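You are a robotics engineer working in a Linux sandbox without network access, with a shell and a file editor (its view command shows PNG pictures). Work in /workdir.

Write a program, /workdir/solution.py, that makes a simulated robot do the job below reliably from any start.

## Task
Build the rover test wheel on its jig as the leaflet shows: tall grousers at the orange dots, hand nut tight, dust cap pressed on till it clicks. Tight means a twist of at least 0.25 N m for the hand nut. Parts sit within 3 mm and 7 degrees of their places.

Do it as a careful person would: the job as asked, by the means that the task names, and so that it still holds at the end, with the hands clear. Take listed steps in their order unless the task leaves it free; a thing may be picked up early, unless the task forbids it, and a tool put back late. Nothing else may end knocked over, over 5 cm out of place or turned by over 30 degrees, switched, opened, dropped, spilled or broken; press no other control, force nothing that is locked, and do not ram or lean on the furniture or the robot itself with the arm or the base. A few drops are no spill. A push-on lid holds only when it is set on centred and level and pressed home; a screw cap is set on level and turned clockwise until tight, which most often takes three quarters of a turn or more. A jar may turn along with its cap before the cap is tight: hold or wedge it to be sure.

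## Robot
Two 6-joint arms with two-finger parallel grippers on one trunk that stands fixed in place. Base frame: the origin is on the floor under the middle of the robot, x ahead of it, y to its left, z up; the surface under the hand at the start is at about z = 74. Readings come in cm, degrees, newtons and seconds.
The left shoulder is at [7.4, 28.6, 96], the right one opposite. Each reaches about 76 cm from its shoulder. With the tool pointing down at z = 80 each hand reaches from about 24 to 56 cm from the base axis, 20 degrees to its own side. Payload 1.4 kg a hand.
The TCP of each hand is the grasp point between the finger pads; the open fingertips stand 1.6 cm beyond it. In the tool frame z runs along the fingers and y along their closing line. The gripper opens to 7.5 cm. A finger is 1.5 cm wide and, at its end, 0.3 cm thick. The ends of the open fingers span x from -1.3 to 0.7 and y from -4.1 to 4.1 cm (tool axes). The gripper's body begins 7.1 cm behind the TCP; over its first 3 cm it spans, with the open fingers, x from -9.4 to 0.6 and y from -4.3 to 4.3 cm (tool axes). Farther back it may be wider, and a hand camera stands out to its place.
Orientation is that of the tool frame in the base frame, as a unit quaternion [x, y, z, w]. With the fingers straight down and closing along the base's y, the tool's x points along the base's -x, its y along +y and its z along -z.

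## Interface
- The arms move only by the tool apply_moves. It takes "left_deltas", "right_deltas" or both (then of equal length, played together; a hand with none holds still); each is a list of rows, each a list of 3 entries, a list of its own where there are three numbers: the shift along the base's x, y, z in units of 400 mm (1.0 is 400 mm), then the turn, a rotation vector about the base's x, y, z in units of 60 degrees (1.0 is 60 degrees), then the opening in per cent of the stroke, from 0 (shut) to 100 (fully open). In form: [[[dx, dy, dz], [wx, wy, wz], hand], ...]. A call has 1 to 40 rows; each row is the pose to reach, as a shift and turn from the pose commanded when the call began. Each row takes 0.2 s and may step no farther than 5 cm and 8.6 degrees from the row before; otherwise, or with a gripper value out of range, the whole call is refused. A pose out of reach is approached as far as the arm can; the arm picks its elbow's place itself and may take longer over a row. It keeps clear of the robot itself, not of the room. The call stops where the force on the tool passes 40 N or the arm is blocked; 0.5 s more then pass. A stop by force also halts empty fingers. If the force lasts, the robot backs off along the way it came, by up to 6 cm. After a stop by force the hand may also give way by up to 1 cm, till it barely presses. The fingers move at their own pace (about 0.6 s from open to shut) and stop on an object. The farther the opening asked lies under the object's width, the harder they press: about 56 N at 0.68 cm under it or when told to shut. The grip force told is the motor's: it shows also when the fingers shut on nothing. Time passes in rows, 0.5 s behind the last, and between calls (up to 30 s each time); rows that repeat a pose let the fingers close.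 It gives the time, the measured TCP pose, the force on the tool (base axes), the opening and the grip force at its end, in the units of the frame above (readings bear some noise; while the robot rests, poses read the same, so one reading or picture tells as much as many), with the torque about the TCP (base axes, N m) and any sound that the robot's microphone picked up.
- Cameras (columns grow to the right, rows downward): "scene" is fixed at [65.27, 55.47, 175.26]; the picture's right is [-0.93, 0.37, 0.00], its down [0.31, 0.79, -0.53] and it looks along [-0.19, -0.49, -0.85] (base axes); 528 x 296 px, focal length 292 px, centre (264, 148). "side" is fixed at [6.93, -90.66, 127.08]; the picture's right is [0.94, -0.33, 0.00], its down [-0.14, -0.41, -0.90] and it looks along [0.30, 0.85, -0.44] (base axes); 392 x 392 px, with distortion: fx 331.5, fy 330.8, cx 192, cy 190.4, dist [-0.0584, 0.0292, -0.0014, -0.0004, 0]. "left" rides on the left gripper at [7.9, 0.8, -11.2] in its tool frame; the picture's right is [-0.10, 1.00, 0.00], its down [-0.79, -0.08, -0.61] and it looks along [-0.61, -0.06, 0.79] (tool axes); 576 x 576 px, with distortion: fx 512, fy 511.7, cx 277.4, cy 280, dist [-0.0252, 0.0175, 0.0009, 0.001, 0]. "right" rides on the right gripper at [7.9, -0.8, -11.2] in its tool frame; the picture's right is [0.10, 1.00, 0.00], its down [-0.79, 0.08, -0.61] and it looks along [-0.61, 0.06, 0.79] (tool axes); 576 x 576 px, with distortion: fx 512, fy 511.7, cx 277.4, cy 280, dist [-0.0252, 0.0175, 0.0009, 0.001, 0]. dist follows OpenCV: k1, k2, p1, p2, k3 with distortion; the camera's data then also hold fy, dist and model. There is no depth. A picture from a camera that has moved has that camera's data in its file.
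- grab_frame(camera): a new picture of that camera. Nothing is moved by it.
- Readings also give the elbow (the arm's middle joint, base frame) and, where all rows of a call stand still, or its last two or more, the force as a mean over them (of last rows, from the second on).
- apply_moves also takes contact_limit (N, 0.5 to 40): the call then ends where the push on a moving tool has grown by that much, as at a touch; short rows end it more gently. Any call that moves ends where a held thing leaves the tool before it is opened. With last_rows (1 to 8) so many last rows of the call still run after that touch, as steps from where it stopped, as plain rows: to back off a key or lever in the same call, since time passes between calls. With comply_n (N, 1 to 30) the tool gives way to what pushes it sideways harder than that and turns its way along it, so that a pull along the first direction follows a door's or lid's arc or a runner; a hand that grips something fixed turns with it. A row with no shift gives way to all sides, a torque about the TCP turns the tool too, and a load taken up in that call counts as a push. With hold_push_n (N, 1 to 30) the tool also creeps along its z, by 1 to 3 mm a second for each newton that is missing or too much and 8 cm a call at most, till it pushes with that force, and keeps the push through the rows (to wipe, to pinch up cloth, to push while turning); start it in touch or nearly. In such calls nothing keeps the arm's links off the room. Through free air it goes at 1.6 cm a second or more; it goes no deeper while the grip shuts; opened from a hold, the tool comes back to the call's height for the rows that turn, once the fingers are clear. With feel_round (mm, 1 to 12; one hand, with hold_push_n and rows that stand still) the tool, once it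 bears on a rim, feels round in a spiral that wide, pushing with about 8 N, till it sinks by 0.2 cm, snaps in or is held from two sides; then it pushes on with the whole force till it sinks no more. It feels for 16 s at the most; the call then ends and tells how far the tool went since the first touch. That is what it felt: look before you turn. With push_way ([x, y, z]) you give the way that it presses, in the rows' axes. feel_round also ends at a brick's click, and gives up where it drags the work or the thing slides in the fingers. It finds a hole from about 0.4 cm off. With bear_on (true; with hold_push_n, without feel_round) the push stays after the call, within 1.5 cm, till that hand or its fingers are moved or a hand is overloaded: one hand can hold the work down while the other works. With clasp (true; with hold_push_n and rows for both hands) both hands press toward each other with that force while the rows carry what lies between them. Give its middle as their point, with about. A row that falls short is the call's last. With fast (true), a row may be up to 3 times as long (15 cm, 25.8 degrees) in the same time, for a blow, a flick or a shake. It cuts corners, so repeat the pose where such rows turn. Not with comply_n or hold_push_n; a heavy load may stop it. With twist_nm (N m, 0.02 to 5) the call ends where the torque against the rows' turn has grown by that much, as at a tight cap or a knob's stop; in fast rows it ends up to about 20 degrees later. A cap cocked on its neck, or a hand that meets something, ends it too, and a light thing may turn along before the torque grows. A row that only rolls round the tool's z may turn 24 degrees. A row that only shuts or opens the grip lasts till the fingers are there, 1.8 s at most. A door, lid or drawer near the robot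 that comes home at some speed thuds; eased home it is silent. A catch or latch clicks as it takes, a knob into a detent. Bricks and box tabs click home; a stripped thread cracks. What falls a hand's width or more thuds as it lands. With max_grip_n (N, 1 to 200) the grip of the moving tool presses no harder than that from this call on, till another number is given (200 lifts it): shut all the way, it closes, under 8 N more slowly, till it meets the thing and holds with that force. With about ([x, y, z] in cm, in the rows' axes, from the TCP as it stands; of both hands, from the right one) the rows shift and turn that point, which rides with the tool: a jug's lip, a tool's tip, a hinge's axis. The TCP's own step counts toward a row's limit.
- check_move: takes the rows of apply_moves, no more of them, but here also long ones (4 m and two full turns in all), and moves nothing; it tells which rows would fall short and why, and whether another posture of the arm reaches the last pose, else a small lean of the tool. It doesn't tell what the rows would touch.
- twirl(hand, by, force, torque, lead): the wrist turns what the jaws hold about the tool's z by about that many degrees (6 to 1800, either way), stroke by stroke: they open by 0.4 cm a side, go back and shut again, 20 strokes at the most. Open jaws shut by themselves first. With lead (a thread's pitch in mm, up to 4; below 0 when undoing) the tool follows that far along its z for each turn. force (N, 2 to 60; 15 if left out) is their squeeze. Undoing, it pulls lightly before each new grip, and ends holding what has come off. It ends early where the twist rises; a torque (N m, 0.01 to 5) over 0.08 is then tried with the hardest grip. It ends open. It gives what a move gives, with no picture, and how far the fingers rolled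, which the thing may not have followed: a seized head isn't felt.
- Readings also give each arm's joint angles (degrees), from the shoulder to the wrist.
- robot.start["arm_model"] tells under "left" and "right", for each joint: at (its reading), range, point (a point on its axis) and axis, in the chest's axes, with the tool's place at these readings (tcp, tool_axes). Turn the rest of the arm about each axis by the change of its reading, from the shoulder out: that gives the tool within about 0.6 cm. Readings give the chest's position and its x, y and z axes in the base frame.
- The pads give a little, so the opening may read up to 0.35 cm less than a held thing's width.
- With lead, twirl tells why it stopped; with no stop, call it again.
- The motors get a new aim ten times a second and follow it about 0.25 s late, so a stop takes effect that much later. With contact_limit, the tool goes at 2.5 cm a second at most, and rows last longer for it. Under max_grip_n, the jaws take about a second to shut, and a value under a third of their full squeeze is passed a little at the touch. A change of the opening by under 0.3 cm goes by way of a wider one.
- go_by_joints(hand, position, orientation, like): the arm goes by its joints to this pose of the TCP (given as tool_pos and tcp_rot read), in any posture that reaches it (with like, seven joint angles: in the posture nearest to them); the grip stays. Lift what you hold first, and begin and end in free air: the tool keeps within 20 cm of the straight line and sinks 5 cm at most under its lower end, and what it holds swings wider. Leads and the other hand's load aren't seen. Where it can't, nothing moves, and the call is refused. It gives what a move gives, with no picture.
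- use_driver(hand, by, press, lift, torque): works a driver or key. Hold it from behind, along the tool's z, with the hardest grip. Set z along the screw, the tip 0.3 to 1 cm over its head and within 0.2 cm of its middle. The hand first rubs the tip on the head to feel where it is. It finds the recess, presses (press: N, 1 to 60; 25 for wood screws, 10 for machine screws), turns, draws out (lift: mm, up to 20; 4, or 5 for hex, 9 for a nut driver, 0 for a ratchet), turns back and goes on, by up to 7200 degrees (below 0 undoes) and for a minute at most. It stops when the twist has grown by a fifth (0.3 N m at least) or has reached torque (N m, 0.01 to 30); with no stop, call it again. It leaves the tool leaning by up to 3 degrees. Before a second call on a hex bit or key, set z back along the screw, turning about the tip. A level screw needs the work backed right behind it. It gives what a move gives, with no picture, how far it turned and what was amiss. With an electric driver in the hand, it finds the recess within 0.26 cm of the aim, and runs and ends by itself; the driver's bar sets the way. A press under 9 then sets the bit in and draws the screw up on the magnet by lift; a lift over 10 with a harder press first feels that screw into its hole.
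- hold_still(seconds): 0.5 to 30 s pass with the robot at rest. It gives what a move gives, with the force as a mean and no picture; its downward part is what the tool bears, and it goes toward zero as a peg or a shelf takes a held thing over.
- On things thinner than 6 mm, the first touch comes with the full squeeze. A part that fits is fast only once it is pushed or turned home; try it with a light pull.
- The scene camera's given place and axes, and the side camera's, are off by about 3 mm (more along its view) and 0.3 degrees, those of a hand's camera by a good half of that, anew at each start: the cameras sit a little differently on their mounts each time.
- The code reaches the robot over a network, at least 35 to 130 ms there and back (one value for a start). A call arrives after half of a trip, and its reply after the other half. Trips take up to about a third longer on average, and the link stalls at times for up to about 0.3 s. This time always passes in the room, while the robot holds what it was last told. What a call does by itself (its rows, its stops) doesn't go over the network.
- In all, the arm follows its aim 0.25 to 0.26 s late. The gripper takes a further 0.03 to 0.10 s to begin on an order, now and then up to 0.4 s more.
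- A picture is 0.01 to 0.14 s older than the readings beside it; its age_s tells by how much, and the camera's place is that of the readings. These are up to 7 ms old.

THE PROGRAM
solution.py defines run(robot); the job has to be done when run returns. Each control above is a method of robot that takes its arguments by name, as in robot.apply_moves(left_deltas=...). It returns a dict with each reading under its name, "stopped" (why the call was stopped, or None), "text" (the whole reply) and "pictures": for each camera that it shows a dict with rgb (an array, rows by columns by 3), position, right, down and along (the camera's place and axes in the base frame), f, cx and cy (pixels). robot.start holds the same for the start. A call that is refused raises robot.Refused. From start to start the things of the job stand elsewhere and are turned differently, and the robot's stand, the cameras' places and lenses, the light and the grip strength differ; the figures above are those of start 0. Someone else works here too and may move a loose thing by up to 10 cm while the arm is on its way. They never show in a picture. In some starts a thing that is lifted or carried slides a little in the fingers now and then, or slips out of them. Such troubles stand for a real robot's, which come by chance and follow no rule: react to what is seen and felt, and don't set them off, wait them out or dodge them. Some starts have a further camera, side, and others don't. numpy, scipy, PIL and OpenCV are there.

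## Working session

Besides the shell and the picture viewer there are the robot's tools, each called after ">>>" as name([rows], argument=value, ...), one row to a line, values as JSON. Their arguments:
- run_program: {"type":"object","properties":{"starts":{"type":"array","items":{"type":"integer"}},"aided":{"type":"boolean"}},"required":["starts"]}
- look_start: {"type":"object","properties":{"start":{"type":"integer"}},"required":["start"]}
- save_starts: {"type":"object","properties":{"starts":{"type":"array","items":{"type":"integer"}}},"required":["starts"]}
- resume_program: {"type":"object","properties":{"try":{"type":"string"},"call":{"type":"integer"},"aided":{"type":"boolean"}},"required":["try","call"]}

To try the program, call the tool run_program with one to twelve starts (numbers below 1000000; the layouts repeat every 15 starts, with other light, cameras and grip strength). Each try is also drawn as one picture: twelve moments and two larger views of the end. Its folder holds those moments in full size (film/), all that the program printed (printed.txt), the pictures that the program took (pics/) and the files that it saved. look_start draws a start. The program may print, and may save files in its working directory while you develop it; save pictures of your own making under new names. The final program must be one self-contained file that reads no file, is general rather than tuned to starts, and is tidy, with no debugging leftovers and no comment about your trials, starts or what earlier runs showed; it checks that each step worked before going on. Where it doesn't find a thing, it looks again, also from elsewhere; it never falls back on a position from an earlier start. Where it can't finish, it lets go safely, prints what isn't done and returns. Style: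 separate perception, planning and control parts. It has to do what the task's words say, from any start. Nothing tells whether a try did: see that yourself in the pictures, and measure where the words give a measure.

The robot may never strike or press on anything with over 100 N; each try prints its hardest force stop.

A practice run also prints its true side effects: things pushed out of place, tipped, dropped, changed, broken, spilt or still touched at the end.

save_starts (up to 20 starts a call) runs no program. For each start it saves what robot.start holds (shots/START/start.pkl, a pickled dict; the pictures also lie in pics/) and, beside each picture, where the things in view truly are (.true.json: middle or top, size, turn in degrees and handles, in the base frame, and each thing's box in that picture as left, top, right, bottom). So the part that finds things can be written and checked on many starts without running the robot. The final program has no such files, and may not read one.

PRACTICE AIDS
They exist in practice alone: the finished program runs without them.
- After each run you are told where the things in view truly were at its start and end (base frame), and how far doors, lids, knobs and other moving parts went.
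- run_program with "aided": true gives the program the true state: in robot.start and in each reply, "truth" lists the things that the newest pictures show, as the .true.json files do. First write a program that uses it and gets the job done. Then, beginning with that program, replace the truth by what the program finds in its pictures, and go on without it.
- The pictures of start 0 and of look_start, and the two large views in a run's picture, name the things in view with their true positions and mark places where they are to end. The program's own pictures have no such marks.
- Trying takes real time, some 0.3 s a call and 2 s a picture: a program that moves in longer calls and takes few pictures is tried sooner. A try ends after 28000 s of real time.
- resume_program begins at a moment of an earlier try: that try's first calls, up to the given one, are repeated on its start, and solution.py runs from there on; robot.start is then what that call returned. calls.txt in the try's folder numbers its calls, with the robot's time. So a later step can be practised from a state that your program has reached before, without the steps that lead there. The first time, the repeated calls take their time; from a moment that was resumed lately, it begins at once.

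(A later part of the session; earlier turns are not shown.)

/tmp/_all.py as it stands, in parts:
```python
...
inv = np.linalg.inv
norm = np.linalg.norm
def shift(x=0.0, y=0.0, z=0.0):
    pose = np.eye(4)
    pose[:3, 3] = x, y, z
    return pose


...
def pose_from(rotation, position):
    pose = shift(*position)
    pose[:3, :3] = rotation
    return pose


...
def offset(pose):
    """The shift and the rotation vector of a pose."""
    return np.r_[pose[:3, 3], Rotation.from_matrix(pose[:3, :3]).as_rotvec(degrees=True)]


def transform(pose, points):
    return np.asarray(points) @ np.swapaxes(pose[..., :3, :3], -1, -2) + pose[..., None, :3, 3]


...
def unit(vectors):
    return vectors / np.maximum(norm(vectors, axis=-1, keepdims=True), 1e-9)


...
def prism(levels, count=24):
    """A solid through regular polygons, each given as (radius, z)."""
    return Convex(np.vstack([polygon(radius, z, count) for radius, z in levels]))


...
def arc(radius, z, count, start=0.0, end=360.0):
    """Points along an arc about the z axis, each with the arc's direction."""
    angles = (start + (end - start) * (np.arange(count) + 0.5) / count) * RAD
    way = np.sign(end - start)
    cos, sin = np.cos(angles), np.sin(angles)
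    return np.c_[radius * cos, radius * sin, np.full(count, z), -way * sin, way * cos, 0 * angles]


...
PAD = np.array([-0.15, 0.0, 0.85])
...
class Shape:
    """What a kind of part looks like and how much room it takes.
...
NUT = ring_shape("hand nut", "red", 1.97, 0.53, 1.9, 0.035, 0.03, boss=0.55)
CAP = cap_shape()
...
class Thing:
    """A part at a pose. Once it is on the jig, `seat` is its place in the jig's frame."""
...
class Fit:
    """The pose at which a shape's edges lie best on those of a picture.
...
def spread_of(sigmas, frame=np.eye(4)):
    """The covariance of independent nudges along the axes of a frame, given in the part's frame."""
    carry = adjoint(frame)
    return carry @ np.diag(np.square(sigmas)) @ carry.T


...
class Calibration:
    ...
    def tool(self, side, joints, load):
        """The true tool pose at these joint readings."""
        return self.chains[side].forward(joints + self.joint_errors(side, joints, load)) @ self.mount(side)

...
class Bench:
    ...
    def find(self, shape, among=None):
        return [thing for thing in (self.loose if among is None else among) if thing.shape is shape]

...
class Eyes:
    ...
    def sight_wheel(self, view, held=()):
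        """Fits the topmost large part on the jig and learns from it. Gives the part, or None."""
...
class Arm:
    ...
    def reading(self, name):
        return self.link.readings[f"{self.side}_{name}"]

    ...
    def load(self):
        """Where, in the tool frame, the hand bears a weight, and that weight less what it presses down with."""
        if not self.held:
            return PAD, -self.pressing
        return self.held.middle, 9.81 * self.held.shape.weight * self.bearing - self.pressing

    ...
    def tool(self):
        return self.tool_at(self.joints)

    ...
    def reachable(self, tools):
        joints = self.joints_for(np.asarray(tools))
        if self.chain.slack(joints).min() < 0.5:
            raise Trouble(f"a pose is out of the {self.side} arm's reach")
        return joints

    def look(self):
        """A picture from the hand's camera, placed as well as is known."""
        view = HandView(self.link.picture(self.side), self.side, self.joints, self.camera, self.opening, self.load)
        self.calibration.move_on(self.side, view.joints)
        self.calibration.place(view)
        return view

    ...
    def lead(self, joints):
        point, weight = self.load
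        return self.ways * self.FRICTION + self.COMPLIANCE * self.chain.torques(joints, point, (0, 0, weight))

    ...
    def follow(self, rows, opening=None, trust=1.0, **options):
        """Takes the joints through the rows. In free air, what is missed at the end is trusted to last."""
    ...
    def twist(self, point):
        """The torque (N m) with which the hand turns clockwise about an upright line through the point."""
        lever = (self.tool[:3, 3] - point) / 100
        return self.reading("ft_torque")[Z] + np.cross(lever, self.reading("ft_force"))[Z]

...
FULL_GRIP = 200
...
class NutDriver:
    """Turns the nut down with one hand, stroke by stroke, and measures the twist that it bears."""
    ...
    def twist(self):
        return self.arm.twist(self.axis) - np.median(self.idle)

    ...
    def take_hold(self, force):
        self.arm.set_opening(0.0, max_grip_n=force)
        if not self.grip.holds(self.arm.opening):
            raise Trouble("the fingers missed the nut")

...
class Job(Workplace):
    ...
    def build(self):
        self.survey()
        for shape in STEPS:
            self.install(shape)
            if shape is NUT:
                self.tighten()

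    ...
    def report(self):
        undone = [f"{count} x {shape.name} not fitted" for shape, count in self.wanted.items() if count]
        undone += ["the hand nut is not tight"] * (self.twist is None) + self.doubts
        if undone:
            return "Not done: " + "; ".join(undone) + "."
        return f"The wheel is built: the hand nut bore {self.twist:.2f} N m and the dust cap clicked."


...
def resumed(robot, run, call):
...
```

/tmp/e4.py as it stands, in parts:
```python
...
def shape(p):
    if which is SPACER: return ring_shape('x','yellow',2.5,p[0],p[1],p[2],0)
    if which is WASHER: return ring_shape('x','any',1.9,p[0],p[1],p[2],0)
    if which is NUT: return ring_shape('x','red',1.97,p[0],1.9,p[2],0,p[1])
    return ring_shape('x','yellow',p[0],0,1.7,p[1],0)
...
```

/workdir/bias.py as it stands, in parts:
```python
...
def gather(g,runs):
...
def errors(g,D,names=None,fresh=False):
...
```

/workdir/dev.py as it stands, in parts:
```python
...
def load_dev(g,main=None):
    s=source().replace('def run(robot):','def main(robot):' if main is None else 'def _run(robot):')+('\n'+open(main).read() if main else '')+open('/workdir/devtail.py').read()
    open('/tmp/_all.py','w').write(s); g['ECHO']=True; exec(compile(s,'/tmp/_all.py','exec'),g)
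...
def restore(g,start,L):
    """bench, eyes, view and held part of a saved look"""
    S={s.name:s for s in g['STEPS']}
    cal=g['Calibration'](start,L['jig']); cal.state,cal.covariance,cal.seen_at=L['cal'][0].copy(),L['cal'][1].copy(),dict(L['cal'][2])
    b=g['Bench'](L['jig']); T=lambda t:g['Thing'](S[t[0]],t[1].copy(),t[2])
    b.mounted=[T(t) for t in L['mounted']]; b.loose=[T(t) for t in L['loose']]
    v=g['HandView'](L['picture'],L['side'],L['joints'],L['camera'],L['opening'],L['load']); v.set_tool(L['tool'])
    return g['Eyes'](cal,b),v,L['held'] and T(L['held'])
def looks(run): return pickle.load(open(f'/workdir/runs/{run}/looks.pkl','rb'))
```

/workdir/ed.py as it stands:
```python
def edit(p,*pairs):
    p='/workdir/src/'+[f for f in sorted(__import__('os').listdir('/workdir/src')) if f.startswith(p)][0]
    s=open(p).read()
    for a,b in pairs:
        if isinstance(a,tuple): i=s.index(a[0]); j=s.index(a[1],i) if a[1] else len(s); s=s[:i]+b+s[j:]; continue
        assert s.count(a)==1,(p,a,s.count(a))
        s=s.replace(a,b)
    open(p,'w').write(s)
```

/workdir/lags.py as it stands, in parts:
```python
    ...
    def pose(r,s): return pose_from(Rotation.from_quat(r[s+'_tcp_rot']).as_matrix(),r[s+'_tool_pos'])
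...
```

View /workdir/cap1.png

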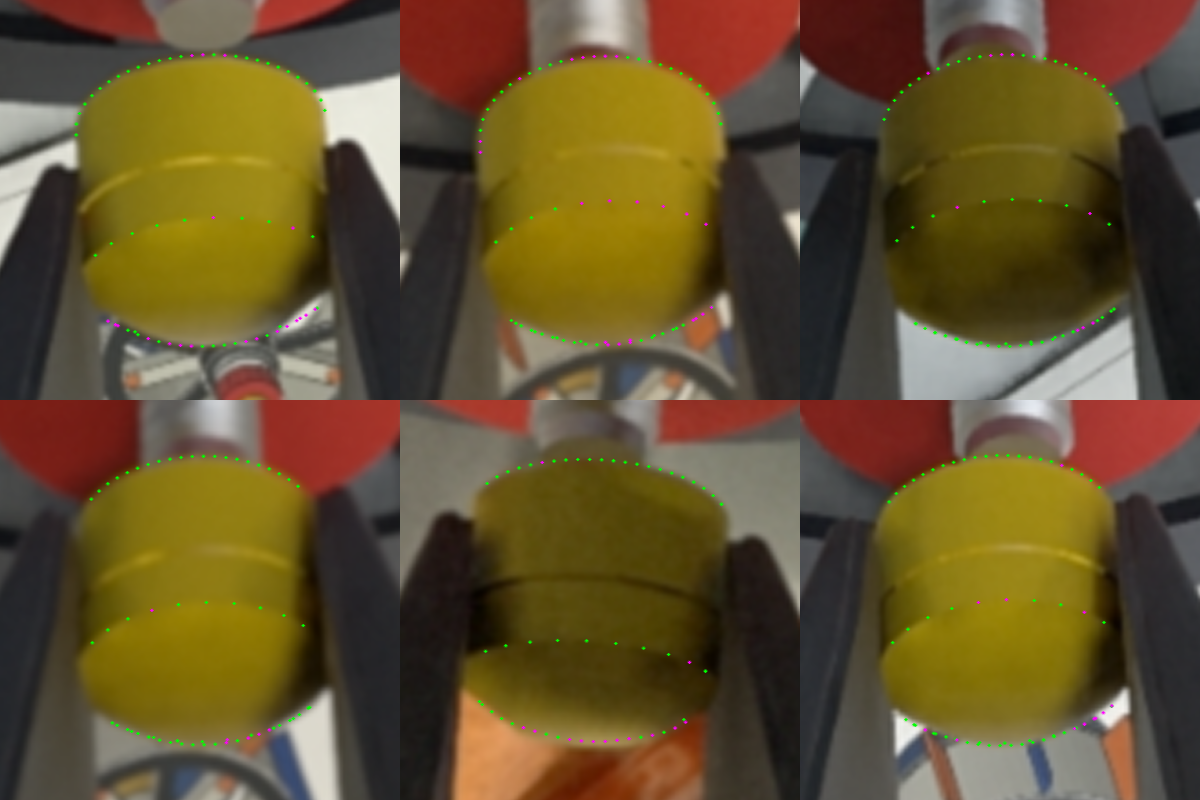

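```bash
cd /workdir && cat > c_tmp.py <<'EOF'
import dev,bias,warnings,cv2; warnings.simplefilter('ignore')
dev.load_dev(globals()); note=lambda *a:None
R=['018_start5','018_start7','018_start18','018_start24','018_start25','018_start27','015_start1','015_start8']
D=[d for d in bias.gather(globals(),R) if d[2]['held'][0]=='dust cap']
def setcap(radius,eaves,mid,top,ch=0.03):
    s=Shape('dust cap',[prism([(radius-ch,0),(radius,ch),(radius,eaves),mid,top],40)],[("any",arc(radius,eaves,30))],'yellow',weight=0.005)
    CAP.__dict__.update(s.__dict__)
for p in [(0.98,1.4,(0.75,1.57),(0.4,1.7)),(1.0,1.4,(0.75,1.57),(0.4,1.7)),(1.0,1.4,(0.75,1.55),(0.3,1.7)),(1.0,1.4,(0.7,1.6),(0.4,1.7)),(1.0,1.42,(0.75,1.58),(0.4,1.7)),(1.0,1.45,(0.75,1.6),(0.4,1.72)),(1.0,1.4,(0.8,1.52),(0.5,1.7)),(1.0,1.4,(0.8,1.58),(0.5,1.7)),(1.01,1.42,(0.75,1.58),(0.4,1.7))]:
    setcap(*p); print(p,end=' '); bias.report(bias.errors(globals(),D))
EOF
python c_tmp.py | cut -c1-220
```

```text
(0.98, 1.4, (0.75, 1.57), (0.4, 1.7)) dust cap       n 17 fit [ 0.21 -0.02 -0.09] sd [0.1  0.06 0.04] | prior [ 0.39 -0.03 -0.09] sd [0.09 0.06 0.07] | sup [0.77 0.32 0.72]
(1.0, 1.4, (0.75, 1.57), (0.4, 1.7)) dust cap       n 17 fit [ 0.12 -0.01 -0.09] sd [0.11 0.06 0.04] | prior [ 0.39 -0.03 -0.09] sd [0.09 0.06 0.07] | sup [0.76 0.3  0.73]
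(1.0, 1.4, (0.75, 1.55), (0.3, 1.7)) dust cap       n 17 fit [ 0.13 -0.01 -0.1 ] sd [0.13 0.06 0.04] | prior [ 0.39 -0.03 -0.09] sd [0.09 0.06 0.07] | sup [0.74 0.3  0.72]
(1.0, 1.4, (0.7, 1.6), (0.4, 1.7)) dust cap       n 17 fit [ 0.12 -0.02 -0.09] sd [0.1  0.06 0.04] | prior [ 0.39 -0.03 -0.09] sd [0.09 0.06 0.07] | sup [0.76 0.31 0.72]
(1.0, 1.42, (0.75, 1.58), (0.4, 1.7)) dust cap       n 17 fit [ 0.02 -0.02 -0.08] sd [0.14 0.06 0.04] | prior [ 0.39 -0.03 -0.09] sd [0.09 0.06 0.07] | sup [0.75 0.32 0.7 ]
(1.0, 1.45, (0.75, 1.6), (0.4, 1.72)) dust cap       n 17 fit [-0.08 -0.02 -0.07] sd [0.15 0.06 0.04] | prior [ 0.4  -0.03 -0.1 ] sd [0.1  0.06 0.07] | sup [0.73 0.39 1.2 ]
(1.0, 1.4, (0.8, 1.52), (0.5, 1.7)) dust cap       n 17 fit [ 0.08 -0.01 -0.09] sd [0.11 0.06 0.04] | prior [ 0.39 -0.03 -0.09] sd [0.09 0.06 0.07] | sup [0.75 0.32 0.73]
(1.0, 1.4, (0.8, 1.58), (0.5, 1.7)) dust cap       n 17 fit [-0.03 -0.02 -0.08] sd [0.1  0.06 0.04] | prior [ 0.39 -0.03 -0.09] sd [0.09 0.06 0.07] | sup [0.78 0.26 0.96]
(1.01, 1.42, (0.75, 1.58), (0.4, 1.7)) dust cap       n 17 fit [ 0.02 -0.01 -0.09] sd [0.13 0.06 0.04] | prior [ 0.39 -0.03 -0.09] sd [0.09 0.06 0.07] | sup [0.74 0.31 0.72]
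```

```bash
cd /workdir && python - <<'EOF'
from ed import edit
edit('c',("    radius, eaves = 0.98, 1.4\n","    radius, eaves = 1.0, 1.4\n"),("(0.75, 1.57), (0.4, 1.7)","(0.8, 1.57), (0.48, 1.7)"))
EOF
cat > seq.py <<'EOF'
import dev,warnings,sys,collections; warnings.simplefilter('ignore')
dev.load_dev(globals()); note=lambda *a:None
R=['018_start5','018_start7','018_start18','018_start24','018_start25','018_start27','015_start1','015_start8','015_start3','015_start5']
# episodes: looks with the part held, up to the first lowering
EP=[]
for run in R:
    st,LL=dev.looks(run); cur=[]
    lows=[int(l[1:].split()[0]) for l in open(f'runs/{run}/notes.txt') if ' lower ' in l]
    for L in LL+[dict(held=None)]:
        if L['held'] and (not cur or not any(cur[0]['k']<k<L['k'] for k in lows)): cur.append(L)
        elif not L['held']:
            if len(cur)>1 and 'grouser' in cur[0]['held'][0] and cur[-1]['truth']: EP.append((st,cur))
            cur=[]
E=[]
for st,cur in EP:
    vs=[dev.restore(globals(),st,L) for L in cur]; e,v,h=vs[-1]; L=cur[-1]
    m=transform(v.tool@h.pose,[h.shape.middle])[0]; j=L['jig'][:3,3]
    if norm((m-j)[:2])>11: continue
    t=min([t for t in L['truth'] if h.shape.name in t['name']],key=lambda t:norm(m-t['centre']))
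    hub=np.array([min((45.5,50.5,55.5),key=lambda x:abs(x-j[0])),min((-6.8,-1.8,3.2,8.2),key=lambda y:abs(y-j[1])),75])
    e.sight_wheel(v,[Thing(h.shape,v.tool@h.pose)]); E.append((vs,np.array(t['centre'])-hub+e.bench.jig.pose[:3,3],t['tilt']))
def run(sig,anchored):
    out=collections.defaultdict(list)
    for vs,true,tilt in E:
        first=vs[0][2].pose; pose=first; sh=vs[0][2].shape
        slack=spread_of(sig,inv(first)@shift(*PAD))
        for e,v,h in vs:
            f=Fit(v,sh,v.tool@(first if anchored else pose),slack,e.bench.wheel,(12,8,5,3,2,2),v.tool@pose); pose=inv(v.tool)@f.pose
        m=transform(f.pose,[sh.middle])[0]; ray=unit(m-v.pose[:3,3]); kind='y' if abs((f.pose[:3,:3].T@ray)[1])>.3 else 'x'
        out[kind].append(((true-m)@ray,f.support,norm(offset(inv(first)@pose)[3:5])))
    print(sig,anchored,*['%s n%d %.3f±%.3f max %.2f sup %.2f rot %.2f |'%(k,len(v),np.mean(v,0)[0],np.std(v,0)[0],np.abs(v).max(0)[0],np.mean(v,0)[1],np.mean(v,0)[2]) for k,v in sorted(out.items())],flush=True)
if __name__=='__main__':
  run((0.25,0.1,0.25,1,3,2),False)
  for sig in [(0.25,0.1,0.25,1,3,2),(0.25,0.1,0.25,1,1,1),(0.15,0.1,0.15,.5,.5,.5),(0.1,0.05,0.1,.5,.5,.5),(0.07,0.05,0.07,.3,.3,.3),(0.15,0.03,0.15,.3,.3,.3)]: run(sig,True)
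EOF
python seq.py
```

```text
(0.25, 0.1, 0.25, 1, 3, 2) False x n27 -0.036±0.135 max 0.28 sup 0.84 rot 1.28 | y n67 -0.058±0.193 max 0.44 sup 0.92 rot 0.68 |
(0.25, 0.1, 0.25, 1, 3, 2) True x n27 -0.048±0.098 max 0.21 sup 0.84 rot 0.92 | y n67 -0.040±0.195 max 0.44 sup 0.91 rot 0.61 |
(0.25, 0.1, 0.25, 1, 1, 1) True x n27 -0.050±0.105 max 0.28 sup 0.84 rot 0.65 | y n67 -0.043±0.193 max 0.42 sup 0.91 rot 0.55 |
(0.15, 0.1, 0.15, 0.5, 0.5, 0.5) True x n27 -0.057±0.129 max 0.32 sup 0.83 rot 0.39 | y n67 -0.033±0.195 max 0.43 sup 0.91 rot 0.41 |
(0.1, 0.05, 0.1, 0.5, 0.5, 0.5) True x n27 -0.055±0.112 max 0.26 sup 0.83 rot 0.40 | y n67 -0.029±0.190 max 0.43 sup 0.91 rot 0.41 |
(0.07, 0.05, 0.07, 0.3, 0.3, 0.3) True x n27 -0.061±0.111 max 0.27 sup 0.81 rot 0.26 | y n67 -0.025±0.186 max 0.42 sup 0.91 rot 0.32 |
(0.15, 0.03, 0.15, 0.3, 0.3, 0.3) True x n27 -0.055±0.105 max 0.26 sup 0.82 rot 0.25 | y n67 -0.039±0.186 max 0.40 sup 0.91 rot 0.30 |
```

```bash
cd /workdir && sed -i "s/np.array(t\['centre'\])-hub+e.bench.jig.pose\[:3,3\]/transform(e.bench.jig.pose,[np.array(t['centre'])-hub])[0]/" seq.py && python seq.py
```

```text
(0.25, 0.1, 0.25, 1, 3, 2) False x n27 -0.033±0.134 max 0.28 sup 0.84 rot 1.28 | y n67 -0.047±0.077 max 0.19 sup 0.92 rot 0.68 |
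(0.25, 0.1, 0.25, 1, 3, 2) True x n27 -0.045±0.097 max 0.20 sup 0.84 rot 0.92 | y n67 -0.029±0.097 max 0.28 sup 0.91 rot 0.61 |
(0.25, 0.1, 0.25, 1, 1, 1) True x n27 -0.047±0.104 max 0.28 sup 0.84 rot 0.65 | y n67 -0.032±0.088 max 0.25 sup 0.91 rot 0.55 |
(0.15, 0.1, 0.15, 0.5, 0.5, 0.5) True x n27 -0.054±0.129 max 0.31 sup 0.83 rot 0.39 | y n67 -0.022±0.097 max 0.33 sup 0.91 rot 0.41 |
(0.1, 0.05, 0.1, 0.5, 0.5, 0.5) True x n27 -0.052±0.112 max 0.25 sup 0.83 rot 0.40 | y n67 -0.017±0.096 max 0.30 sup 0.91 rot 0.41 |
(0.07, 0.05, 0.07, 0.3, 0.3, 0.3) True x n27 -0.058±0.110 max 0.27 sup 0.81 rot 0.26 | y n67 -0.014±0.097 max 0.26 sup 0.91 rot 0.32 |
(0.15, 0.03, 0.15, 0.3, 0.3, 0.3) True x n27 -0.052±0.105 max 0.27 sup 0.82 rot 0.25 | y n67 -0.028±0.083 max 0.21 sup 0.91 rot 0.30 |
```

```bash
cd /workdir && for r in 018_start5 018_start7 018_start18 018_start24 018_start25 018_start27 015_start1 015_start8; do echo == $r; sed -n '/pick .* dust cap/,$p' runs/$r/notes.txt | grep -E "lower|FEEL|press|SOUND|seated|TRUE" | cut -c1-130 | sed 's/  */ /g; s/ cpu[0-9]*//; s/cam .*//'; done
```

```text
== 018_start5
[423 t938] TRUE-mine [ 0.24 -0.08 -0.23] z 90.40 tilt 1 
[425 t941] TRUE-mine [ 0.18 -0.03 -0.25] z 90.00 tilt 3 
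[428 t948] SOUND ['heard: snap']
[428 t948] lower -0.30 [-0.18 0.01 0.41 -0.04 -0.15 -0.21]
[432 t951] seated dust cap (0.84, 92.0, array([-0.1 , 0.07, 0.2 , -0.12, -0.65, 0.6 ]))
== 018_start7
[502 t1106] TRUE-mine [ 0.19 0. -0.11] z 90.10 tilt 1 
[504 t1109] TRUE-mine [ 0.29 -0.1 -0.24] z 90.50 tilt 1 
[505 t1112] lower -0.30 [-0.08 -0.02 1.26 0.14 -0.33 0.14]
[506 t1118] FEEL (0.25, 0.5) [-0.19 -0.01 0.44 0.19 0.39 0.18]
[507 t1119] lower -0.30 [-0.17 0.01 0.67 0.19 -0.08 0.15]
[508 t1125] FEEL (0.5, 0.8) [-0.18 0.01 0.7 0.22 0.28 0.18]
[511 t1128] TRUE-mine [ 0.31 0. -0.31] z 90.30 tilt 1 
[512 t1131] lower -0.30 [-0.07 0.08 1.33 -0.04 -0.57 0.39]
[513 t1137] SOUND ['heard: snap']
[513 t1137] FEEL (0.25, 0.5) [-0.28 0.13 0.3 0.08 0.52 0.21]
[514 t1138] lower -0.30 [-0.26 0.02 0.58 0.13 0.28 0.19]
[518 t1141] seated dust cap (0.9, 98.0, array([-0.17, 0.17, 0.33, -0.37, -0.6 , 0.65]))
== 018_start18
[469 t1007] TRUE-mine [ 0.09 -0.02 -0.17] z 90.20 tilt 1 
[471 t1010] TRUE-mine [ 0.09 0.04 -0.17] z 90.30 tilt 1 
[473 t1014] lower -0.30 [-0.09 0.04 0.59 -0.08 -0.01 0.18]
[474 t1015] press 4 [-0.06 -0.04 13.17] 0.62 [6.5, -7.3, 8.4]
[475 t1016] press 8 [-0.1 -0.1 13.12] 0.51 [-8.3, 6.5, 4.6]
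[476 t1018] SOUND ['heard: snap']
[476 t1018] press 12 [-0.03 -0.08 13.03] 0.69 [2.5, -2.9, 13.0]
[480 t1021] seated dust cap (0.88, 98.0, array([-0.12, 0.11, 0.25, -0.33, -0.61, -0.81]))
== 018_start24
[493 t1037] TRUE-mine [ 0.06 0.02 -0.08] z 90.20 tilt 1 
[494 t1039] lower -0.30 [ 0.11 0.1 1.2 0.16 -0.56 0.11]
[495 t1045] FEEL (0.25, 0.5) [-0.01 0.02 0.35 -0.09 -0.04 0.06]
[496 t1046] lower -0.30 [ 0.03 -0.03 0.49 -0.04 -0.14 -0.04]
[497 t1047] press 4 [ 0.02 -0.14 13.13] 0.21 [-10.3, 4.5, 2.7]
[498 t1048] SOUND ['heard: snap']
[498 t1048] press 8 [ 0.05 -0.04 13.21] 0.28 [3.8, -1.5, 10.5]
[502 t1051] seated dust cap (0.65, 72.0, array([-0.18, 0.12, 0.32, 0.1 , -0.43, 0.37]))
== 018_start25
[503 t1080] TRUE-mine [ 0.01 0.01 -0.13] z 89.90 tilt 3 
[505 t1082] TRUE-mine [ 0.02 0.05 -0.08] z 90.70 tilt 1 
[506 t1085] lower -0.30 [ 0.01 -0.02 0.47 -0.12 -0.22 -0.12]
[507 t1086] press 4 [ 0.08 0.07 13.08] 0.54 [-6.0, -4.0, 5.2]
[508 t1088] SOUND ['heard: snap']
[508 t1088] press 8 [ 0.21 -0.07 13.02] 0.56 [-3.6, -1.1, 9.5]
[512 t1091] seated dust cap (0.87, 88.0, array([-0.01, -0.07, 0.12, 0.31, -0.08, 0.11]))
== 018_start27
[446 t1015] TRUE-mine [ 0.16 -0.05 -0.24] z 90.10 tilt 1 
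[448 t1018] TRUE-mine [ 0.13 0.03 -0.18] z 90.30 tilt 1 
[449 t1020] lower -0.30 [ 0.01 0.04 1.26 0.07 -0.61 -0.1 ]
[450 t1026] FEEL (0.25, 0.5) [-0.11 -0.02 0.37 0.01 -0.02 0.05]
[451 t1027] lower -0.30 [-0.08 -0.05 0.6 0.01 -0.13 0.16]
[452 t1028] press 4 [-0.05 -0.03 13.24] 0.28 [-6.9, 4.2, 2.8]
[453 t1029] SOUND ['heard: snap']
[453 t1029] press 8 [-0.12 -0.04 13.18] 0.43 [-4.4, 3.4, 6.8]
[457 t1033] seated dust cap (0.97, 106.0, array([-0.14, 0.09, 0.25, -0.16, -0.45, 0.75]))
== 015_start1
[394 t860] TRUE-mine [ 0.22 0.17 -0.24] z 90.00 tilt 3 
[395 t862] lower -0.30 [ 0.76 0.04 1.3 -0.02 -1.92 0.15]
[396 t868] FEEL (0.25, 0.5) [ 0.67 0.06 1.07 -0.12 -1.47 0.03]
[397 t868] lower -0.30 [ 0.7 0.06 1.28 -0.05 -1.71 0.02]
[398 t874] FEEL (0.5, 0.8) [ 0.87 0.04 1.06 0.04 -2.2 -0.23]
[399 t875] lower -0.30 [ 0.9 0.05 1.29 -0.28 -2.29 -0.32]
[402 t879] TRUE-mine [ 0.17 -0.05 -0.12] z 90.40 tilt 2 
[404 t881] TRUE-mine [ 0.24 0.05 -0.2 ] z 90.10 tilt 2 
[406 t886] lower -0.30 [ 0.02 -0.02 1.18 0.12 -0.25 -0.02]
[407 t892] FEEL (0.25, 0.5) [-0.13 -0.08 0.47 -0.09 0.33 0.09]
[408 t893] lower -0.30 [-0.08 -0.26 0.5 -0.38 -0.02 -0.25]
[409 t894] press 4 [-0.05 -0.02 13.13] 0.60 [-1.4, -0.5, 5.9]
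[410 t895] SOUND ['heard: snap']
[410 t895] press 8 [-0.03 -0.09 13.02] 0.58 [-7.5, 2.2, 8.3]
[414 t899] seated dust cap (0.74, 78.0, array([-0.17, 0.06, 0.27, -1.77, -1.22, 0.53]))
== 015_start8
[461 t987] TRUE-mine [ 0.05 0.03 -0.19] z 90.70 tilt 1 
[463 t990] TRUE-mine [ 0.03 -0. -0.15] z 89.80 tilt 2 
[466 t996] lower -0.30 [ 0.08 -0.01 0.53 0.16 -0.37 -0.03]
[467 t998] press 4 [ 0.1 -0.04 13.14] 0.85 [3.7, -3.1, 6.4]
[468 t999] press 8 [ 0.13 -0.06 13.17] 0.98 [-0.6, 0.0, 8.9]
[469 t1000] SOUND ['heard: snap']
[469 t1000] press 12 [ 0.12 -0.06 13.15] 1.07 [1.2, -1.8, 12.9]
[473 t1004] seated dust cap (0.65, 72.0, array([-0.12, 0.13, 0.3 , -0.95, -0.28, -0.23]))
```

```bash
cd /workdir && awk -F'[][ ]' '$2>=384 && $2<=416' runs/018_start5/notes.txt | grep -vE "surprise|holders" | cut -c1-150 | sed 's/  */ /g'; echo; awk -F'[][ ]' '$2>=298 && $2<=341' runs/018_start24/notes.txt | grep -vE "surprise|holders" | cut -c1-170 | sed 's/  */ /g'; echo; awk -F'[][ ]' '$2>=250 && $2<=266' runs/018_start25/notes.txt | grep -vE "surprise|holders" | cut -c1-170 | sed 's/  */ /g'; awk -F'[][ ]' '$2>=46 && $2<=78' runs/018_start27/notes.txt | grep -vE "surprise|holders" | cut -c1-170 | sed 's/  */ /g'
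```

```text
[384 t867 cpu106] STOP stopped in row 16 (right hand): the torque grew by the amount asked; the commanded pose is now the measured one []
[386 t870 cpu106] twist -11.04 -0.04 [-0.04, 0.07, 0.1] 58.10
[387 t871 cpu106] twist -13.00 -0.07 [-0.12, 0.1, 0.07] 57.90
[388 t872 cpu106] twist -15.00 0.04 [-0.01, 0.05, 0.17] 58.00
[389 t873 cpu106] twist -16.72 -0.09 [-0.16, 0.09, 0.05] 58.00
[390 t874 cpu106] twist -18.72 -0.07 [-0.15, 0.1, 0.07] 58.50
[393 t885 cpu107] stroke 0.02 0.21 [ 0.08 -0.06 10.93] 31.70
[396 t894 cpu107] STOP stopped in row 14 (right hand): the held thing left the tool; the commanded pose is now the measured one []
[397 t895 cpu107] TROUBLE the fingers missed the nut
[401 t902 cpu107] wheel 0.86 100.00 20
[401 t902 cpu108] seated hand nut (0.9, 132.0, array([ 0.03, -0.02, 0. , 0.34, 0.17, 0.81]))
[401 t902 cpu108] screw right 96.00 -32.00 135.00 0.00
[404 t908 cpu108] twist 94.46 0.43 [-0.09, 0.46, 0.52] 59.30
[405 t909 cpu108] twist 93.96 0.06 [0.03, 0.07, 0.19] 58.80
[406 t910 cpu108] twist 92.31 0.19 [0.03, 0.12, 0.33] 59.00
[407 t911 cpu108] twist 91.11 0.25 [0.05, 0.03, 0.37] 58.90
[408 t912 cpu108] twist 90.10 0.27 [0.04, 0.13, 0.4] 59.20
[409 t913 cpu108] twist 89.17 0.20 [0.04, 0.18, 0.39] 58.50
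[410 t914 cpu108] twist 88.02 0.55 [-0.11, 0.39, 0.64] 59.10
[413 t916 cpu108] wheel 0.90 94.00 20
[413 t916 cpu108] seated hand nut (0.85, 140.0, array([ 0.04, -0.02, 0.02, 0.41, 0.28, -0.74]))
[413 t916 cpu108] STANDING 0.02
[413 t916 cpu108] snap 413
[416 t926 cpu109] pick left dust cap [40.91 16.89 76.05] change [-0.57 -0.25 0.16 0.05 -0.15 -0. ] cost 0.50 seat

[298 t616 cpu101] pick right short grouser [ 25.87 -17.78 74.45] change [-0.1 -0.02 -0.05 0.14 -0.4 0.21] cost 1.67 stage
[301 t622 cpu101] miss [-0.04 -0.11 0.3 ] width 1.99 2.10
[303 t623 cpu101] held 0.93 80.00 [ 0.03 0.02 -0.13 0.38 -0.35 1.22]
[305 t627 cpu102] held 0.98 83.00 [-0.03 -0.08 -0.02 1.01 0.04 -0.38]
[306 t630 cpu102] set down [ 0.07 -0.09 0.01 0.13 -0.01 0.01]
[309 t633 cpu102] snap 309
[311 t636 cpu103] pick right short grouser [ 35.68 -35.15 75.47] change [ 0.24 0.05 0.21 -0.19 0.99 0.4 ] cost 1.68 stage
[314 t642 cpu103] miss [-0.14 -0.02 0.28] width 1.95 2.10
[316 t643 cpu103] TROUBLE the short grouser has slipped out of the fingers
[320 t650 cpu103] search []
[320 t650 cpu103] snap 320
[322 t654 cpu104] pick right short grouser [ 35.45 -36.02 75.4 ] change [ 0.15 -0.04 -0.01 0.58 -0.18 0.13] cost 1.18 stage
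[324 t662 cpu104] STOP stopped in row 28 (right hand): the force on the tool passed its limit at 40 N (the readings are from after the stop); the commanded pose is now th
[324 t662 cpu104] TROUBLE the right arm was stopped: stopped in row 28 (right hand): the force on the tool passed its limit at 40 N (the readings are from after the stop)
[326 t664 cpu105] snap 326
[328 t668 cpu106] pick right short grouser [ 35.32 -36.02 75.51] change [ 0.03 0.12 0.12 -0.38 0.31 0.23] cost 1.88 stage
[331 t674 cpu106] miss [-0.11 -0.16 0.18] width 1.99 2.10
[333 t675 cpu106] held 0.95 103.00 [-0.03 -0.17 -0.02 -0. 0.22 -2.54]
[335 t682 cpu106] held 0.96 106.00 [ 0.01 -0.01 -0. 0.57 -0.31 -1.61]
[336 t685 cpu106] set down [-0.05 -0.14 0.2 0.17 -0.17 -0.27]
[339 t688 cpu106] snap 339
[341 t692 cpu107] pick right short grouser [ 43.43 -17.74 77.72] change [-0.13 -0.29 0.06 -0.29 0.23 -1.91] cost 0.97 seat

[251 t531 cpu91] held 0.95 135.00 [-0. -0. -0. 0.05 -0. -0.08]
[251 t531 cpu91] wheel 0.90 129.00 20
[251 t531 cpu91] TRUE-mine [-0.06 0.01 0.06] z 86.90 tilt 0 cam [-0.06 -0.96 -0.26]
[251 t531 cpu91] err [-0.01 0.07 -0.16 0.14 0.09 -0.13]
[252 t533 cpu91] lower 4.40 [ 0.02 0.01 0.11 -0.34 0.07 0.04]
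[253 t534 cpu91] lower 2.40 [-0.01 -0.05 0.23 -0.23 0.13 0. ]
[256 t537 cpu92] wheel 0.94 138.00 20
[256 t537 cpu92] seated short grouser (0.22, 40.0, array([-0.01, 0.16, 5.72, 0.5 , -0.54, -0.33]))
[259 t547 cpu93] wheel 0.98 141.00 20
[259 t547 cpu93] seated short grouser (0.11, 11.0, array([-0.01, -0.05, 4.95, 0.25, -0.29, 0.52]))
[261 t551 cpu93] wheel 0.93 216.00 20
[261 t551 cpu93] seated short grouser (0.0, 0.0, array([0., 0., 0., 0., 0., 0.]))
[263 t554 cpu94] wheel 0.93 227.00 20
[263 t554 cpu94] seated short grouser (0.0, 0.0, array([-0., 0., 0., 0., 0., 0.]))
[263 t554 cpu94] STANDING None
[265 t558 cpu94] search [('short grouser', 1)]
[49 t134 cpu61] survey []
[49 t134 cpu61] snap 49
[52 t173 cpu61] pick left hub spacer [39.47 20.44 75.76] change [-0.05 -1.09 -0.1 -0.29 0.22 -0. ] cost 2.90 seat
[52 t173 cpu61] TROUBLE the hub spacer has moved
[54 t176 cpu61] snap 54
[57 t186 cpu62] pick right hub spacer [39.47 20.99 76.22] change [-0.01 0.56 0.46 0.63 0.02 0. ] cost 1.75 seat
[57 t186 cpu62] TROUBLE the hub spacer has moved
[59 t189 cpu63] snap 59
[62 t200 cpu63] pick left hub spacer [39.46 20.44 75.75] change [-0.01 -0.56 -0.46 -0.65 0.1 -0. ] cost 2.14 seat
[62 t200 cpu63] TROUBLE the hub spacer has moved
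[64 t202 cpu63] snap 64
[66 t207 cpu63] pick left hub spacer [39.47 20.44 75.71] change [ 0.02 -0. -0.04 0.06 -0.12 -0. ] cost 2.87 seat
[69 t213 cpu64] miss [-0.18 0.15 0.2 ] width 4.85 4.92
[71 t214 cpu64] held 0.86 183.00 [ 0.01 -0.01 0.02 -0.1 1.41 0.01]
[73 t220 cpu64] held 0.83 177.00 [-0. 0.01 0.04 0.19 -0.17 0.82]
[73 t220 cpu64] wheel 0.80 92.00 20
[73 t220 cpu64] TRUE-mine [-0. -0.02 -0.59] z 90.10 tilt 2 cam [ 0.34 -0.04 -0.94]
[73 t220 cpu64] err [ 0.21 0.14 0.39 0.74 -0.01 0.5 ]
[75 t222 cpu64] held 0.84 179.00 [ 0. -0. 0. -0.01 -0. 0.73]
[75 t222 cpu64] wheel 0.76 88.00 20
[75 t222 cpu64] TRUE-mine [-0. -0.05 -0.57] z 89.70 tilt 2 cam [ 0.34 -0.06 -0.94]
[75 t222 cpu64] err [ 0.12 -0.05 -0.03 -0.04 -0.21 1.08]
[76 t224 cpu64] lower 6.76 [-0.06 -0.13 0.29 -0.39 0.1 0.31]
[77 t226 cpu64] lower 4.76 [-0.04 0.03 -0.1 -0.05 0.3 -0.09]
[78 t228 cpu64] lower 0.10 [-0.07 -0.04 0.26 -0.13 0.51 -0.11]
```

```bash
cd /workdir && for r in 018_start7 018_start18 018_start24 018_start25 018_start27 015_start1 015_start8; do echo == $r; grep -E " screw" runs/$r/notes.txt | cut -c1-100; grep -E " stroke" runs/$r/notes.txt | awk '{printf "%s ", $6}'; echo; grep -E " twist " runs/$r/notes.txt | awk '{printf "%s:%s(%s) ", substr($1,2),$5,$6}'; echo; done; cat calls.py
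```

```text
== 018_start7
[420 t883 cpu125]  screw left 46.00 -94.00 150.00 0.95
0.19 0.14 0.13 0.11 0.09 0.11 0.08 0.06 0.16 0.17 0.14 0.10 0.15 0.14 0.13 0.70 
455:41.30(-0.03) 456:39.37(-0.03) 457:37.43(-0.05) 458:35.44(0.00) 459:33.61(-0.01) 479:44.36(0.16) 480:43.06(0.34) 481:42.36(0.38) 482:41.79(0.27) 483:40.85(0.31) 484:40.07(0.34) 485:39.36(0.34) 486:38.65(0.34) 487:37.96(0.36) 488:37.32(0.34) 489:36.61(0.32) 490:35.83(0.51) 
== 018_start18
[383 t768 cpu130]  screw right 100.00 -40.00 157.50 1.01
0.13 0.10 0.14 0.10 0.13 0.09 0.11 0.06 0.14 0.10 0.12 0.15 0.06 0.14 0.13 0.37 
400:97.14(-0.05) 401:95.14(-0.02) 402:93.24(-0.06) 403:91.24(-0.06) 404:89.24(-0.06) 429:22.51(-0.01) 430:20.64(0.02) 431:18.88(-0.01) 432:17.01(-0.03) 433:15.07(-0.03) 450:98.21(0.27) 451:97.27(0.33) 452:96.52(0.42) 453:96.02(0.42) 454:95.52(0.36) 455:94.90(0.44) 456:94.40(0.49) 
== 018_start24
[416 t816 cpu117]  screw left 44.00 -96.00 142.50 0.94
0.14 0.15 0.02 0.04 0.09 0.11 0.17 0.09 0.16 0.15 0.16 0.11 0.10 0.20 0.74 
425:43.34(-0.01) 426:41.46(0.03) 427:39.74(-0.05) 428:37.75(-0.04) 429:35.79(-0.03) 454:-48.06(-0.04) 455:-50.04(-0.01) 456:-51.89(0.02) 457:-53.67(-0.00) 458:-55.51(-0.04) 481:42.41(0.51) 
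== 018_start25
[420 t858 cpu119]  screw right 96.00 -44.00 157.50 0.99
0.10 0.09 0.13 0.07 0.12 0.13 0.18 0.14 0.07 0.10 0.10 0.15 0.12 0.15 0.11 0.76 
431:93.28(-0.01) 432:91.40(-0.03) 433:89.48(-0.07) 434:87.48(0.00) 435:85.66(-0.01) 466:93.09(-0.01) 467:91.23(-0.06) 468:89.23(-0.04) 469:87.26(-0.06) 470:85.26(0.00) 487:94.37(0.26) 488:93.41(0.25) 489:92.42(0.38) 490:91.85(0.28) 491:90.95(0.49) 
== 018_start27
[361 t766 cpu117]  screw left 36.00 -100.00 127.50 1.02
0.13 0.16 0.08 0.22 0.13 0.15 0.13 0.18 -0.04 0.18 0.15 0.12 0.14 0.12 0.13 0.37 0.79 
412:34.37(0.05) 413:32.72(-0.03) 414:30.80(-0.02) 415:28.90(-0.03) 416:26.98(0.03) 421:34.25(0.17) 422:32.98(0.17) 423:31.71(0.15) 424:30.38(0.15) 425:29.04(0.15) 426:27.72(0.21) 427:26.60(0.19) 428:25.39(0.18) 429:24.15(0.15) 430:22.82(0.16) 431:21.52(0.21) 432:20.38(0.17) 433:19.13(0.29) 434:18.25(0.79) 
== 015_start1
[313 t627 cpu86]  screw left 44.00 -88.00 135.00 1.01
0.19 0.05 0.15 0.17 0.15 0.14 0.13 0.16 0.16 0.13 0.10 0.13 0.14 0.13 0.32 
343:42.31(-0.10) 344:40.31(-0.12) 345:38.31(-0.06) 346:36.31(-0.04) 347:34.33(-0.08) 370:42.80(-0.10) 371:40.80(-0.16) 372:38.80(-0.12) 373:36.80(-0.11) 374:34.80(-0.11) 379:42.46(0.22) 380:41.37(0.21) 381:40.23(0.18) 382:39.00(0.25) 383:38.00(0.46) 
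== 015_start8
[384 t758 cpu99]  screw right 106.00 -34.00 157.50 0.99
0.16 -0.00 0.13 0.12 0.11 0.11 0.12 0.10 0.09 0.08 0.14 0.15 0.04 0.16 0.07 0.69 
422:94.31(-0.06) 423:92.31(-0.02) 424:90.41(-0.04) 425:88.45(0.02) 426:86.67(-0.03) 443:104.28(0.24) 444:103.23(0.34) 445:102.55(0.32) 446:101.77(0.42) 447:101.27(0.31) 448:100.46(0.39) 449:99.93(0.58) 
import pickle,sys,numpy as np
st,L=pickle.load(open(f'/workdir/runs/{sys.argv[1]}/log.pkl','rb')); side=sys.argv[2]; what=sys.argv[5] if len(sys.argv)>5 else None
for k in range(int(sys.argv[3]),int(sys.argv[4])+1):
    n,kw,r=L[k-1]; T=[t for t in r.get('truth') or [] if what and what in t['name']]
    if n=='grab_frame': print(k,'look',[(t['centre'],t['yaw'],t['tilt']) for t in T]); continue
    rows=kw.get(side+'_deltas')
    if not rows: print(k,n,'other'); continue
    print(k,'t%.1f'%r['time'],len(rows),'rows w%.0f'%rows[-1][2],{a:b for a,b in kw.items() if 'deltas' not in a},r[side+'_tool_pos'],'F',r[side+'_ft_force'],'T',r[side+'_ft_torque'],'w',r[side+'_grip_width'],r[side+'_grip_force'],(r['stopped'] or '')[11:60])
```

```bash
cd /workdir && cat > nutlog.py <<'EOF'
import pickle,sys,numpy as np,dev,warnings
dev.load(globals(),'ab')
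run,side,a,b=sys.argv[1],sys.argv[2],int(sys.argv[3]),int(sys.argv[4])
st,L=pickle.load(open(f'/workdir/runs/{run}/log.pkl','rb'))
for k in range(a,b+1):
    n,kw,r=L[k-1]
    if n!='apply_moves': print(k,n); continue
    T=[t for t in r.get('truth') or [] if 'nut' in t['name']]
    P=pose_from(Rotation.from_quat(r[side+'_tcp_rot']).as_matrix(),r[side+'_tool_pos'])
    print(k,len(kw[side+'_deltas']),{a:b for a,b in kw.items() if 'deltas' not in a},'yaw %.1f'%math.degrees(math.atan2(-P[0,1],P[1,1])*-1),'F',r[side+'_ft_force'],'T',r[side+'_ft_torque'],r[side+'_grip_width'],r[side+'_grip_force'],[(t['yaw'],t['centre'][2]) for t in T],(r['stopped'] or '')[11:50])
EOF
python nutlog.py 018_start7 left 473 493; python nutlog.py 018_start27 left 417 436
```

```text
473 20 {'twist_nm': 0.15} yaw 96.6 F [-14.5, 2.7, 0.3] T [-0.18, -0.26, 0.11] 3.85 37.2 [(47.0, 86.7)] 
474 22 {} yaw -43.0 F [-7.5, 4.9, -2.2] T [-0.05, -0.01, -0.06] 5.47 0.1 [(47.0, 86.7)] 
475 1 {'max_grip_n': 40} yaw -43.6 F [-2.3, 1.7, 0.7] T [-0.14, -0.02, -0.05] 3.89 37.1 [(47.0, 86.7)] 
476 20 {'twist_nm': 0.15} yaw 94.2 F [-10.8, -0.3, -0.2] T [0.2, -0.11, 0.68] 3.82 33.2 [(-77.0, 86.7)] 
477 22 {} yaw -43.3 F [-8.9, 7.4, -1.9] T [-0.06, -0.01, -0.02] 5.4 0.2 [(-77.0, 86.7)] 
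478 1 {'max_grip_n': 200} yaw -43.3 F [-2.9, 2.5, 0.3] T [-0.27, -0.23, -0.07] 3.89 51.1 [(-77.0, 86.7)] 
479 2 {} yaw -42.7 F [0.1, -0.8, -0.3] T [0.34, 0.31, 0.29] 3.89 50.9 [(-78.0, 86.7)] 
480 2 {} yaw -42.0 F [4.5, -4.5, 0.0] T [0.3, 0.16, 0.45] 3.89 51.0 [(-78.0, 86.7)] 
481 2 {} yaw -41.8 F [6.9, -5.3, 1.1] T [0.14, 0.01, 0.49] 3.89 50.7 [(-79.0, 86.7)] 
482 2 {} yaw -41.2 F [3.5, -3.8, 0.7] T [0.08, 0.04, 0.38] 3.89 51.3 [(-79.0, 86.7)] 
483 2 {} yaw -40.4 F [3.4, -2.8, 1.4] T [0.12, -0.01, 0.43] 3.89 51.1 [(-80.0, 86.7)] 
484 2 {} yaw -39.6 F [3.5, -4.2, 0.5] T [0.1, 0.06, 0.45] 3.89 51.1 [(-80.0, 86.7)] 
485 2 {} yaw -38.8 F [4.3, -3.0, 1.2] T [0.12, 0.04, 0.45] 3.89 50.8 [(-81.0, 86.7)] 
486 2 {} yaw -38.2 F [3.1, -2.9, 0.0] T [0.01, -0.03, 0.46] 3.89 50.8 [(-82.0, 86.7)] 
487 2 {} yaw -37.4 F [4.1, -3.6, 1.5] T [0.16, 0.13, 0.47] 3.89 50.6 [(-82.0, 86.7)] 
488 2 {} yaw -37.0 F [2.6, -4.1, 0.8] T [0.04, -0.02, 0.45] 3.89 50.9 [(-83.0, 86.7)] 
489 2 {} yaw -36.3 F [3.7, -3.9, 0.4] T [0.08, 0.01, 0.43] 3.89 50.6 [(-83.0, 86.7)] 
490 2 {} yaw -35.5 F [5.6, -5.0, 1.7] T [0.35, 0.34, 0.61] 3.89 51.7 [(-84.0, 86.7)] 
491 2 {} yaw -36.0 F [-2.3, 1.7, -0.5] T [-0.02, -0.02, -0.01] 5.4 0.1 [(-84.0, 86.7)] 
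492 3 {} yaw -36.2 F [-2.9, 1.4, -2.2] T [-0.05, -0.08, -0.02] 5.4 0.0 [(-84.0, 86.7)] 
493 grab_frame
417 1 {'max_grip_n': 40} yaw -28.2 F [1.5, -3.6, 1.9] T [-0.13, -0.1, 0.12] 3.89 33.9 [(-1.0, 86.7)] 
418 18 {'twist_nm': 0.15} yaw 98.7 F [-11.9, -0.4, -0.5] T [0.18, -0.13, 0.75] 3.89 33.8 [(-41.0, 86.7)] 
419 21 {} yaw -36.2 F [-5.2, 9.4, -0.8] T [-0.08, 0.03, -0.05] 5.39 0.0 [(-41.0, 86.7)] 
420 1 {'max_grip_n': 200} yaw -36.3 F [-1.7, 3.5, -0.2] T [-0.22, -0.18, -0.15] 3.81 54.4 [(-41.0, 86.7)] 
421 2 {} yaw -35.7 F [4.0, -7.8, 0.2] T [0.04, -0.2, 0.26] 3.81 54.5 [(-41.0, 86.7)] 
422 2 {} yaw -34.5 F [1.8, -4.1, 1.4] T [0.08, -0.01, 0.28] 3.79 54.0 [(-41.0, 86.7)] 
423 2 {} yaw -33.6 F [1.1, -4.7, 2.3] T [-0.08, -0.09, 0.26] 3.79 53.5 [(-42.0, 86.7)] 
424 2 {} yaw -32.4 F [0.2, -2.2, -0.4] T [-0.03, -0.19, 0.27] 3.79 52.3 [(-43.0, 86.7)] 
425 2 {} yaw -30.9 F [1.8, -4.8, 1.6] T [-0.02, -0.07, 0.26] 3.77 52.6 [(-44.0, 86.7)] 
426 2 {} yaw -29.6 F [1.2, -5.0, 0.5] T [-0.11, 0.03, 0.32] 3.77 53.0 [(-45.0, 86.7)] 
427 2 {} yaw -28.7 F [1.2, -3.7, 0.2] T [-0.04, -0.09, 0.3] 3.77 52.4 [(-46.0, 86.7)] 
428 2 {} yaw -27.7 F [-1.0, -0.9, 1.1] T [-0.12, -0.13, 0.31] 3.77 52.7 [(-47.0, 86.7)] 
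429 2 {} yaw -26.7 F [1.3, -4.2, 1.4] T [-0.17, -0.12, 0.26] 3.77 52.6 [(-48.0, 86.7)] 
430 2 {} yaw -25.3 F [-1.0, -1.3, 0.0] T [0.0, -0.19, 0.29] 3.77 52.7 [(-49.0, 86.7)] 
431 2 {} yaw -24.4 F [1.2, -3.6, 0.1] T [-0.12, -0.12, 0.32] 3.77 53.6 [(-50.0, 86.7)] 
432 2 {} yaw -23.5 F [0.1, -3.4, 1.4] T [-0.3, -0.21, 0.29] 3.77 53.2 [(-51.0, 86.7)] 
433 2 {} yaw -22.5 F [1.1, -3.6, 0.7] T [-0.07, -0.12, 0.4] 3.77 53.4 [(-52.0, 86.7)] 
434 2 {} yaw -21.3 F [4.2, -8.0, 1.1] T [-0.01, 0.34, 0.88] 3.79 53.7 [(-52.0, 86.7)] 
435 2 {} yaw -21.7 F [-2.5, 1.2, -0.5] T [0.02, -0.02, -0.02] 5.39 0.0 [(-53.0, 86.7)] 
436 3 {} yaw -21.9 F [-0.2, 0.5, -1.7] T [-0.08, -0.08, -0.04] 5.39 0.1 [(-53.0, 86.7)] 
```

```bash
cd /workdir && grep snap runs/018_start27/notes.txt | tail -3; grep -nE "^ *(41[789]|42[01])\b" runs/018_start27/calls.txt | cut -c1-120; cat > m_nut.py <<'EOF'
def main(robot):
    snaps = pickle.load(open('/workdir/runs/018_start27/snaps.pkl', 'rb'))
    call = min(k for k in snaps if k > 430)
    job = resumed(robot, '018_start27', call)
    d = NutDriver(job, job.bench.find(NUT, job.bench.mounted)[0]); arm = d.arm
    arm.held = None; arm.aim = arm.joints; arm.command = arm.joints + arm.lead(arm.joints); d.height = 0.0
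    def show(tag, yaw):
        T = [t['yaw'] for t in job.link.readings.get('truth') or [] if 'nut' in t['name']]
        print(tag, 'cmd %.1f tool %.1f' % (yaw, d.yaw), T, 'twist %.2f' % arm.twist(d.axis), 'F', arm.reading('ft_force'), 'T', arm.reading('ft_torque'), arm.opening, job.link.sounds)
    arm.look(); show('start', d.yaw)
    d.take_hold(FULL_GRIP); yaw = d.yaw
    for k in range(34):
        yaw -= 2.0
        arm.follow([arm.reachable(d.tool(yaw, -0.1))] * 2, trust=0.0); show('cw', yaw)
        if k % 8 == 7:
            job.link.call('hold_still', seconds=3); show('hold', yaw)
        if arm.twist(d.axis) > 1.5: break
    arm.follow([arm.joints] * 2, d.grip.opening, trust=0.0); show('open', yaw)
    d.take_hold(FULL_GRIP); yaw = d.yaw
    for k in range(12):
        yaw += 1.5
        arm.follow([arm.reachable(d.tool(yaw, 0.0))] * 2, trust=0.0); show('ccw', yaw)
EOF
python -c "import dev; dev.build('m_nut.py')"
```

```text
[341 t728 cpu114] snap 341
[437 t999 cpu119] snap 437
[453 t1029 cpu121] SOUND ['heard: snap']
417:417 971.0 s apply_moves
418:418 975.2 s apply_moves
419:419 980.1 s apply_moves
420:420 981.7 s apply_moves
421:421 982.7 s apply_moves
```

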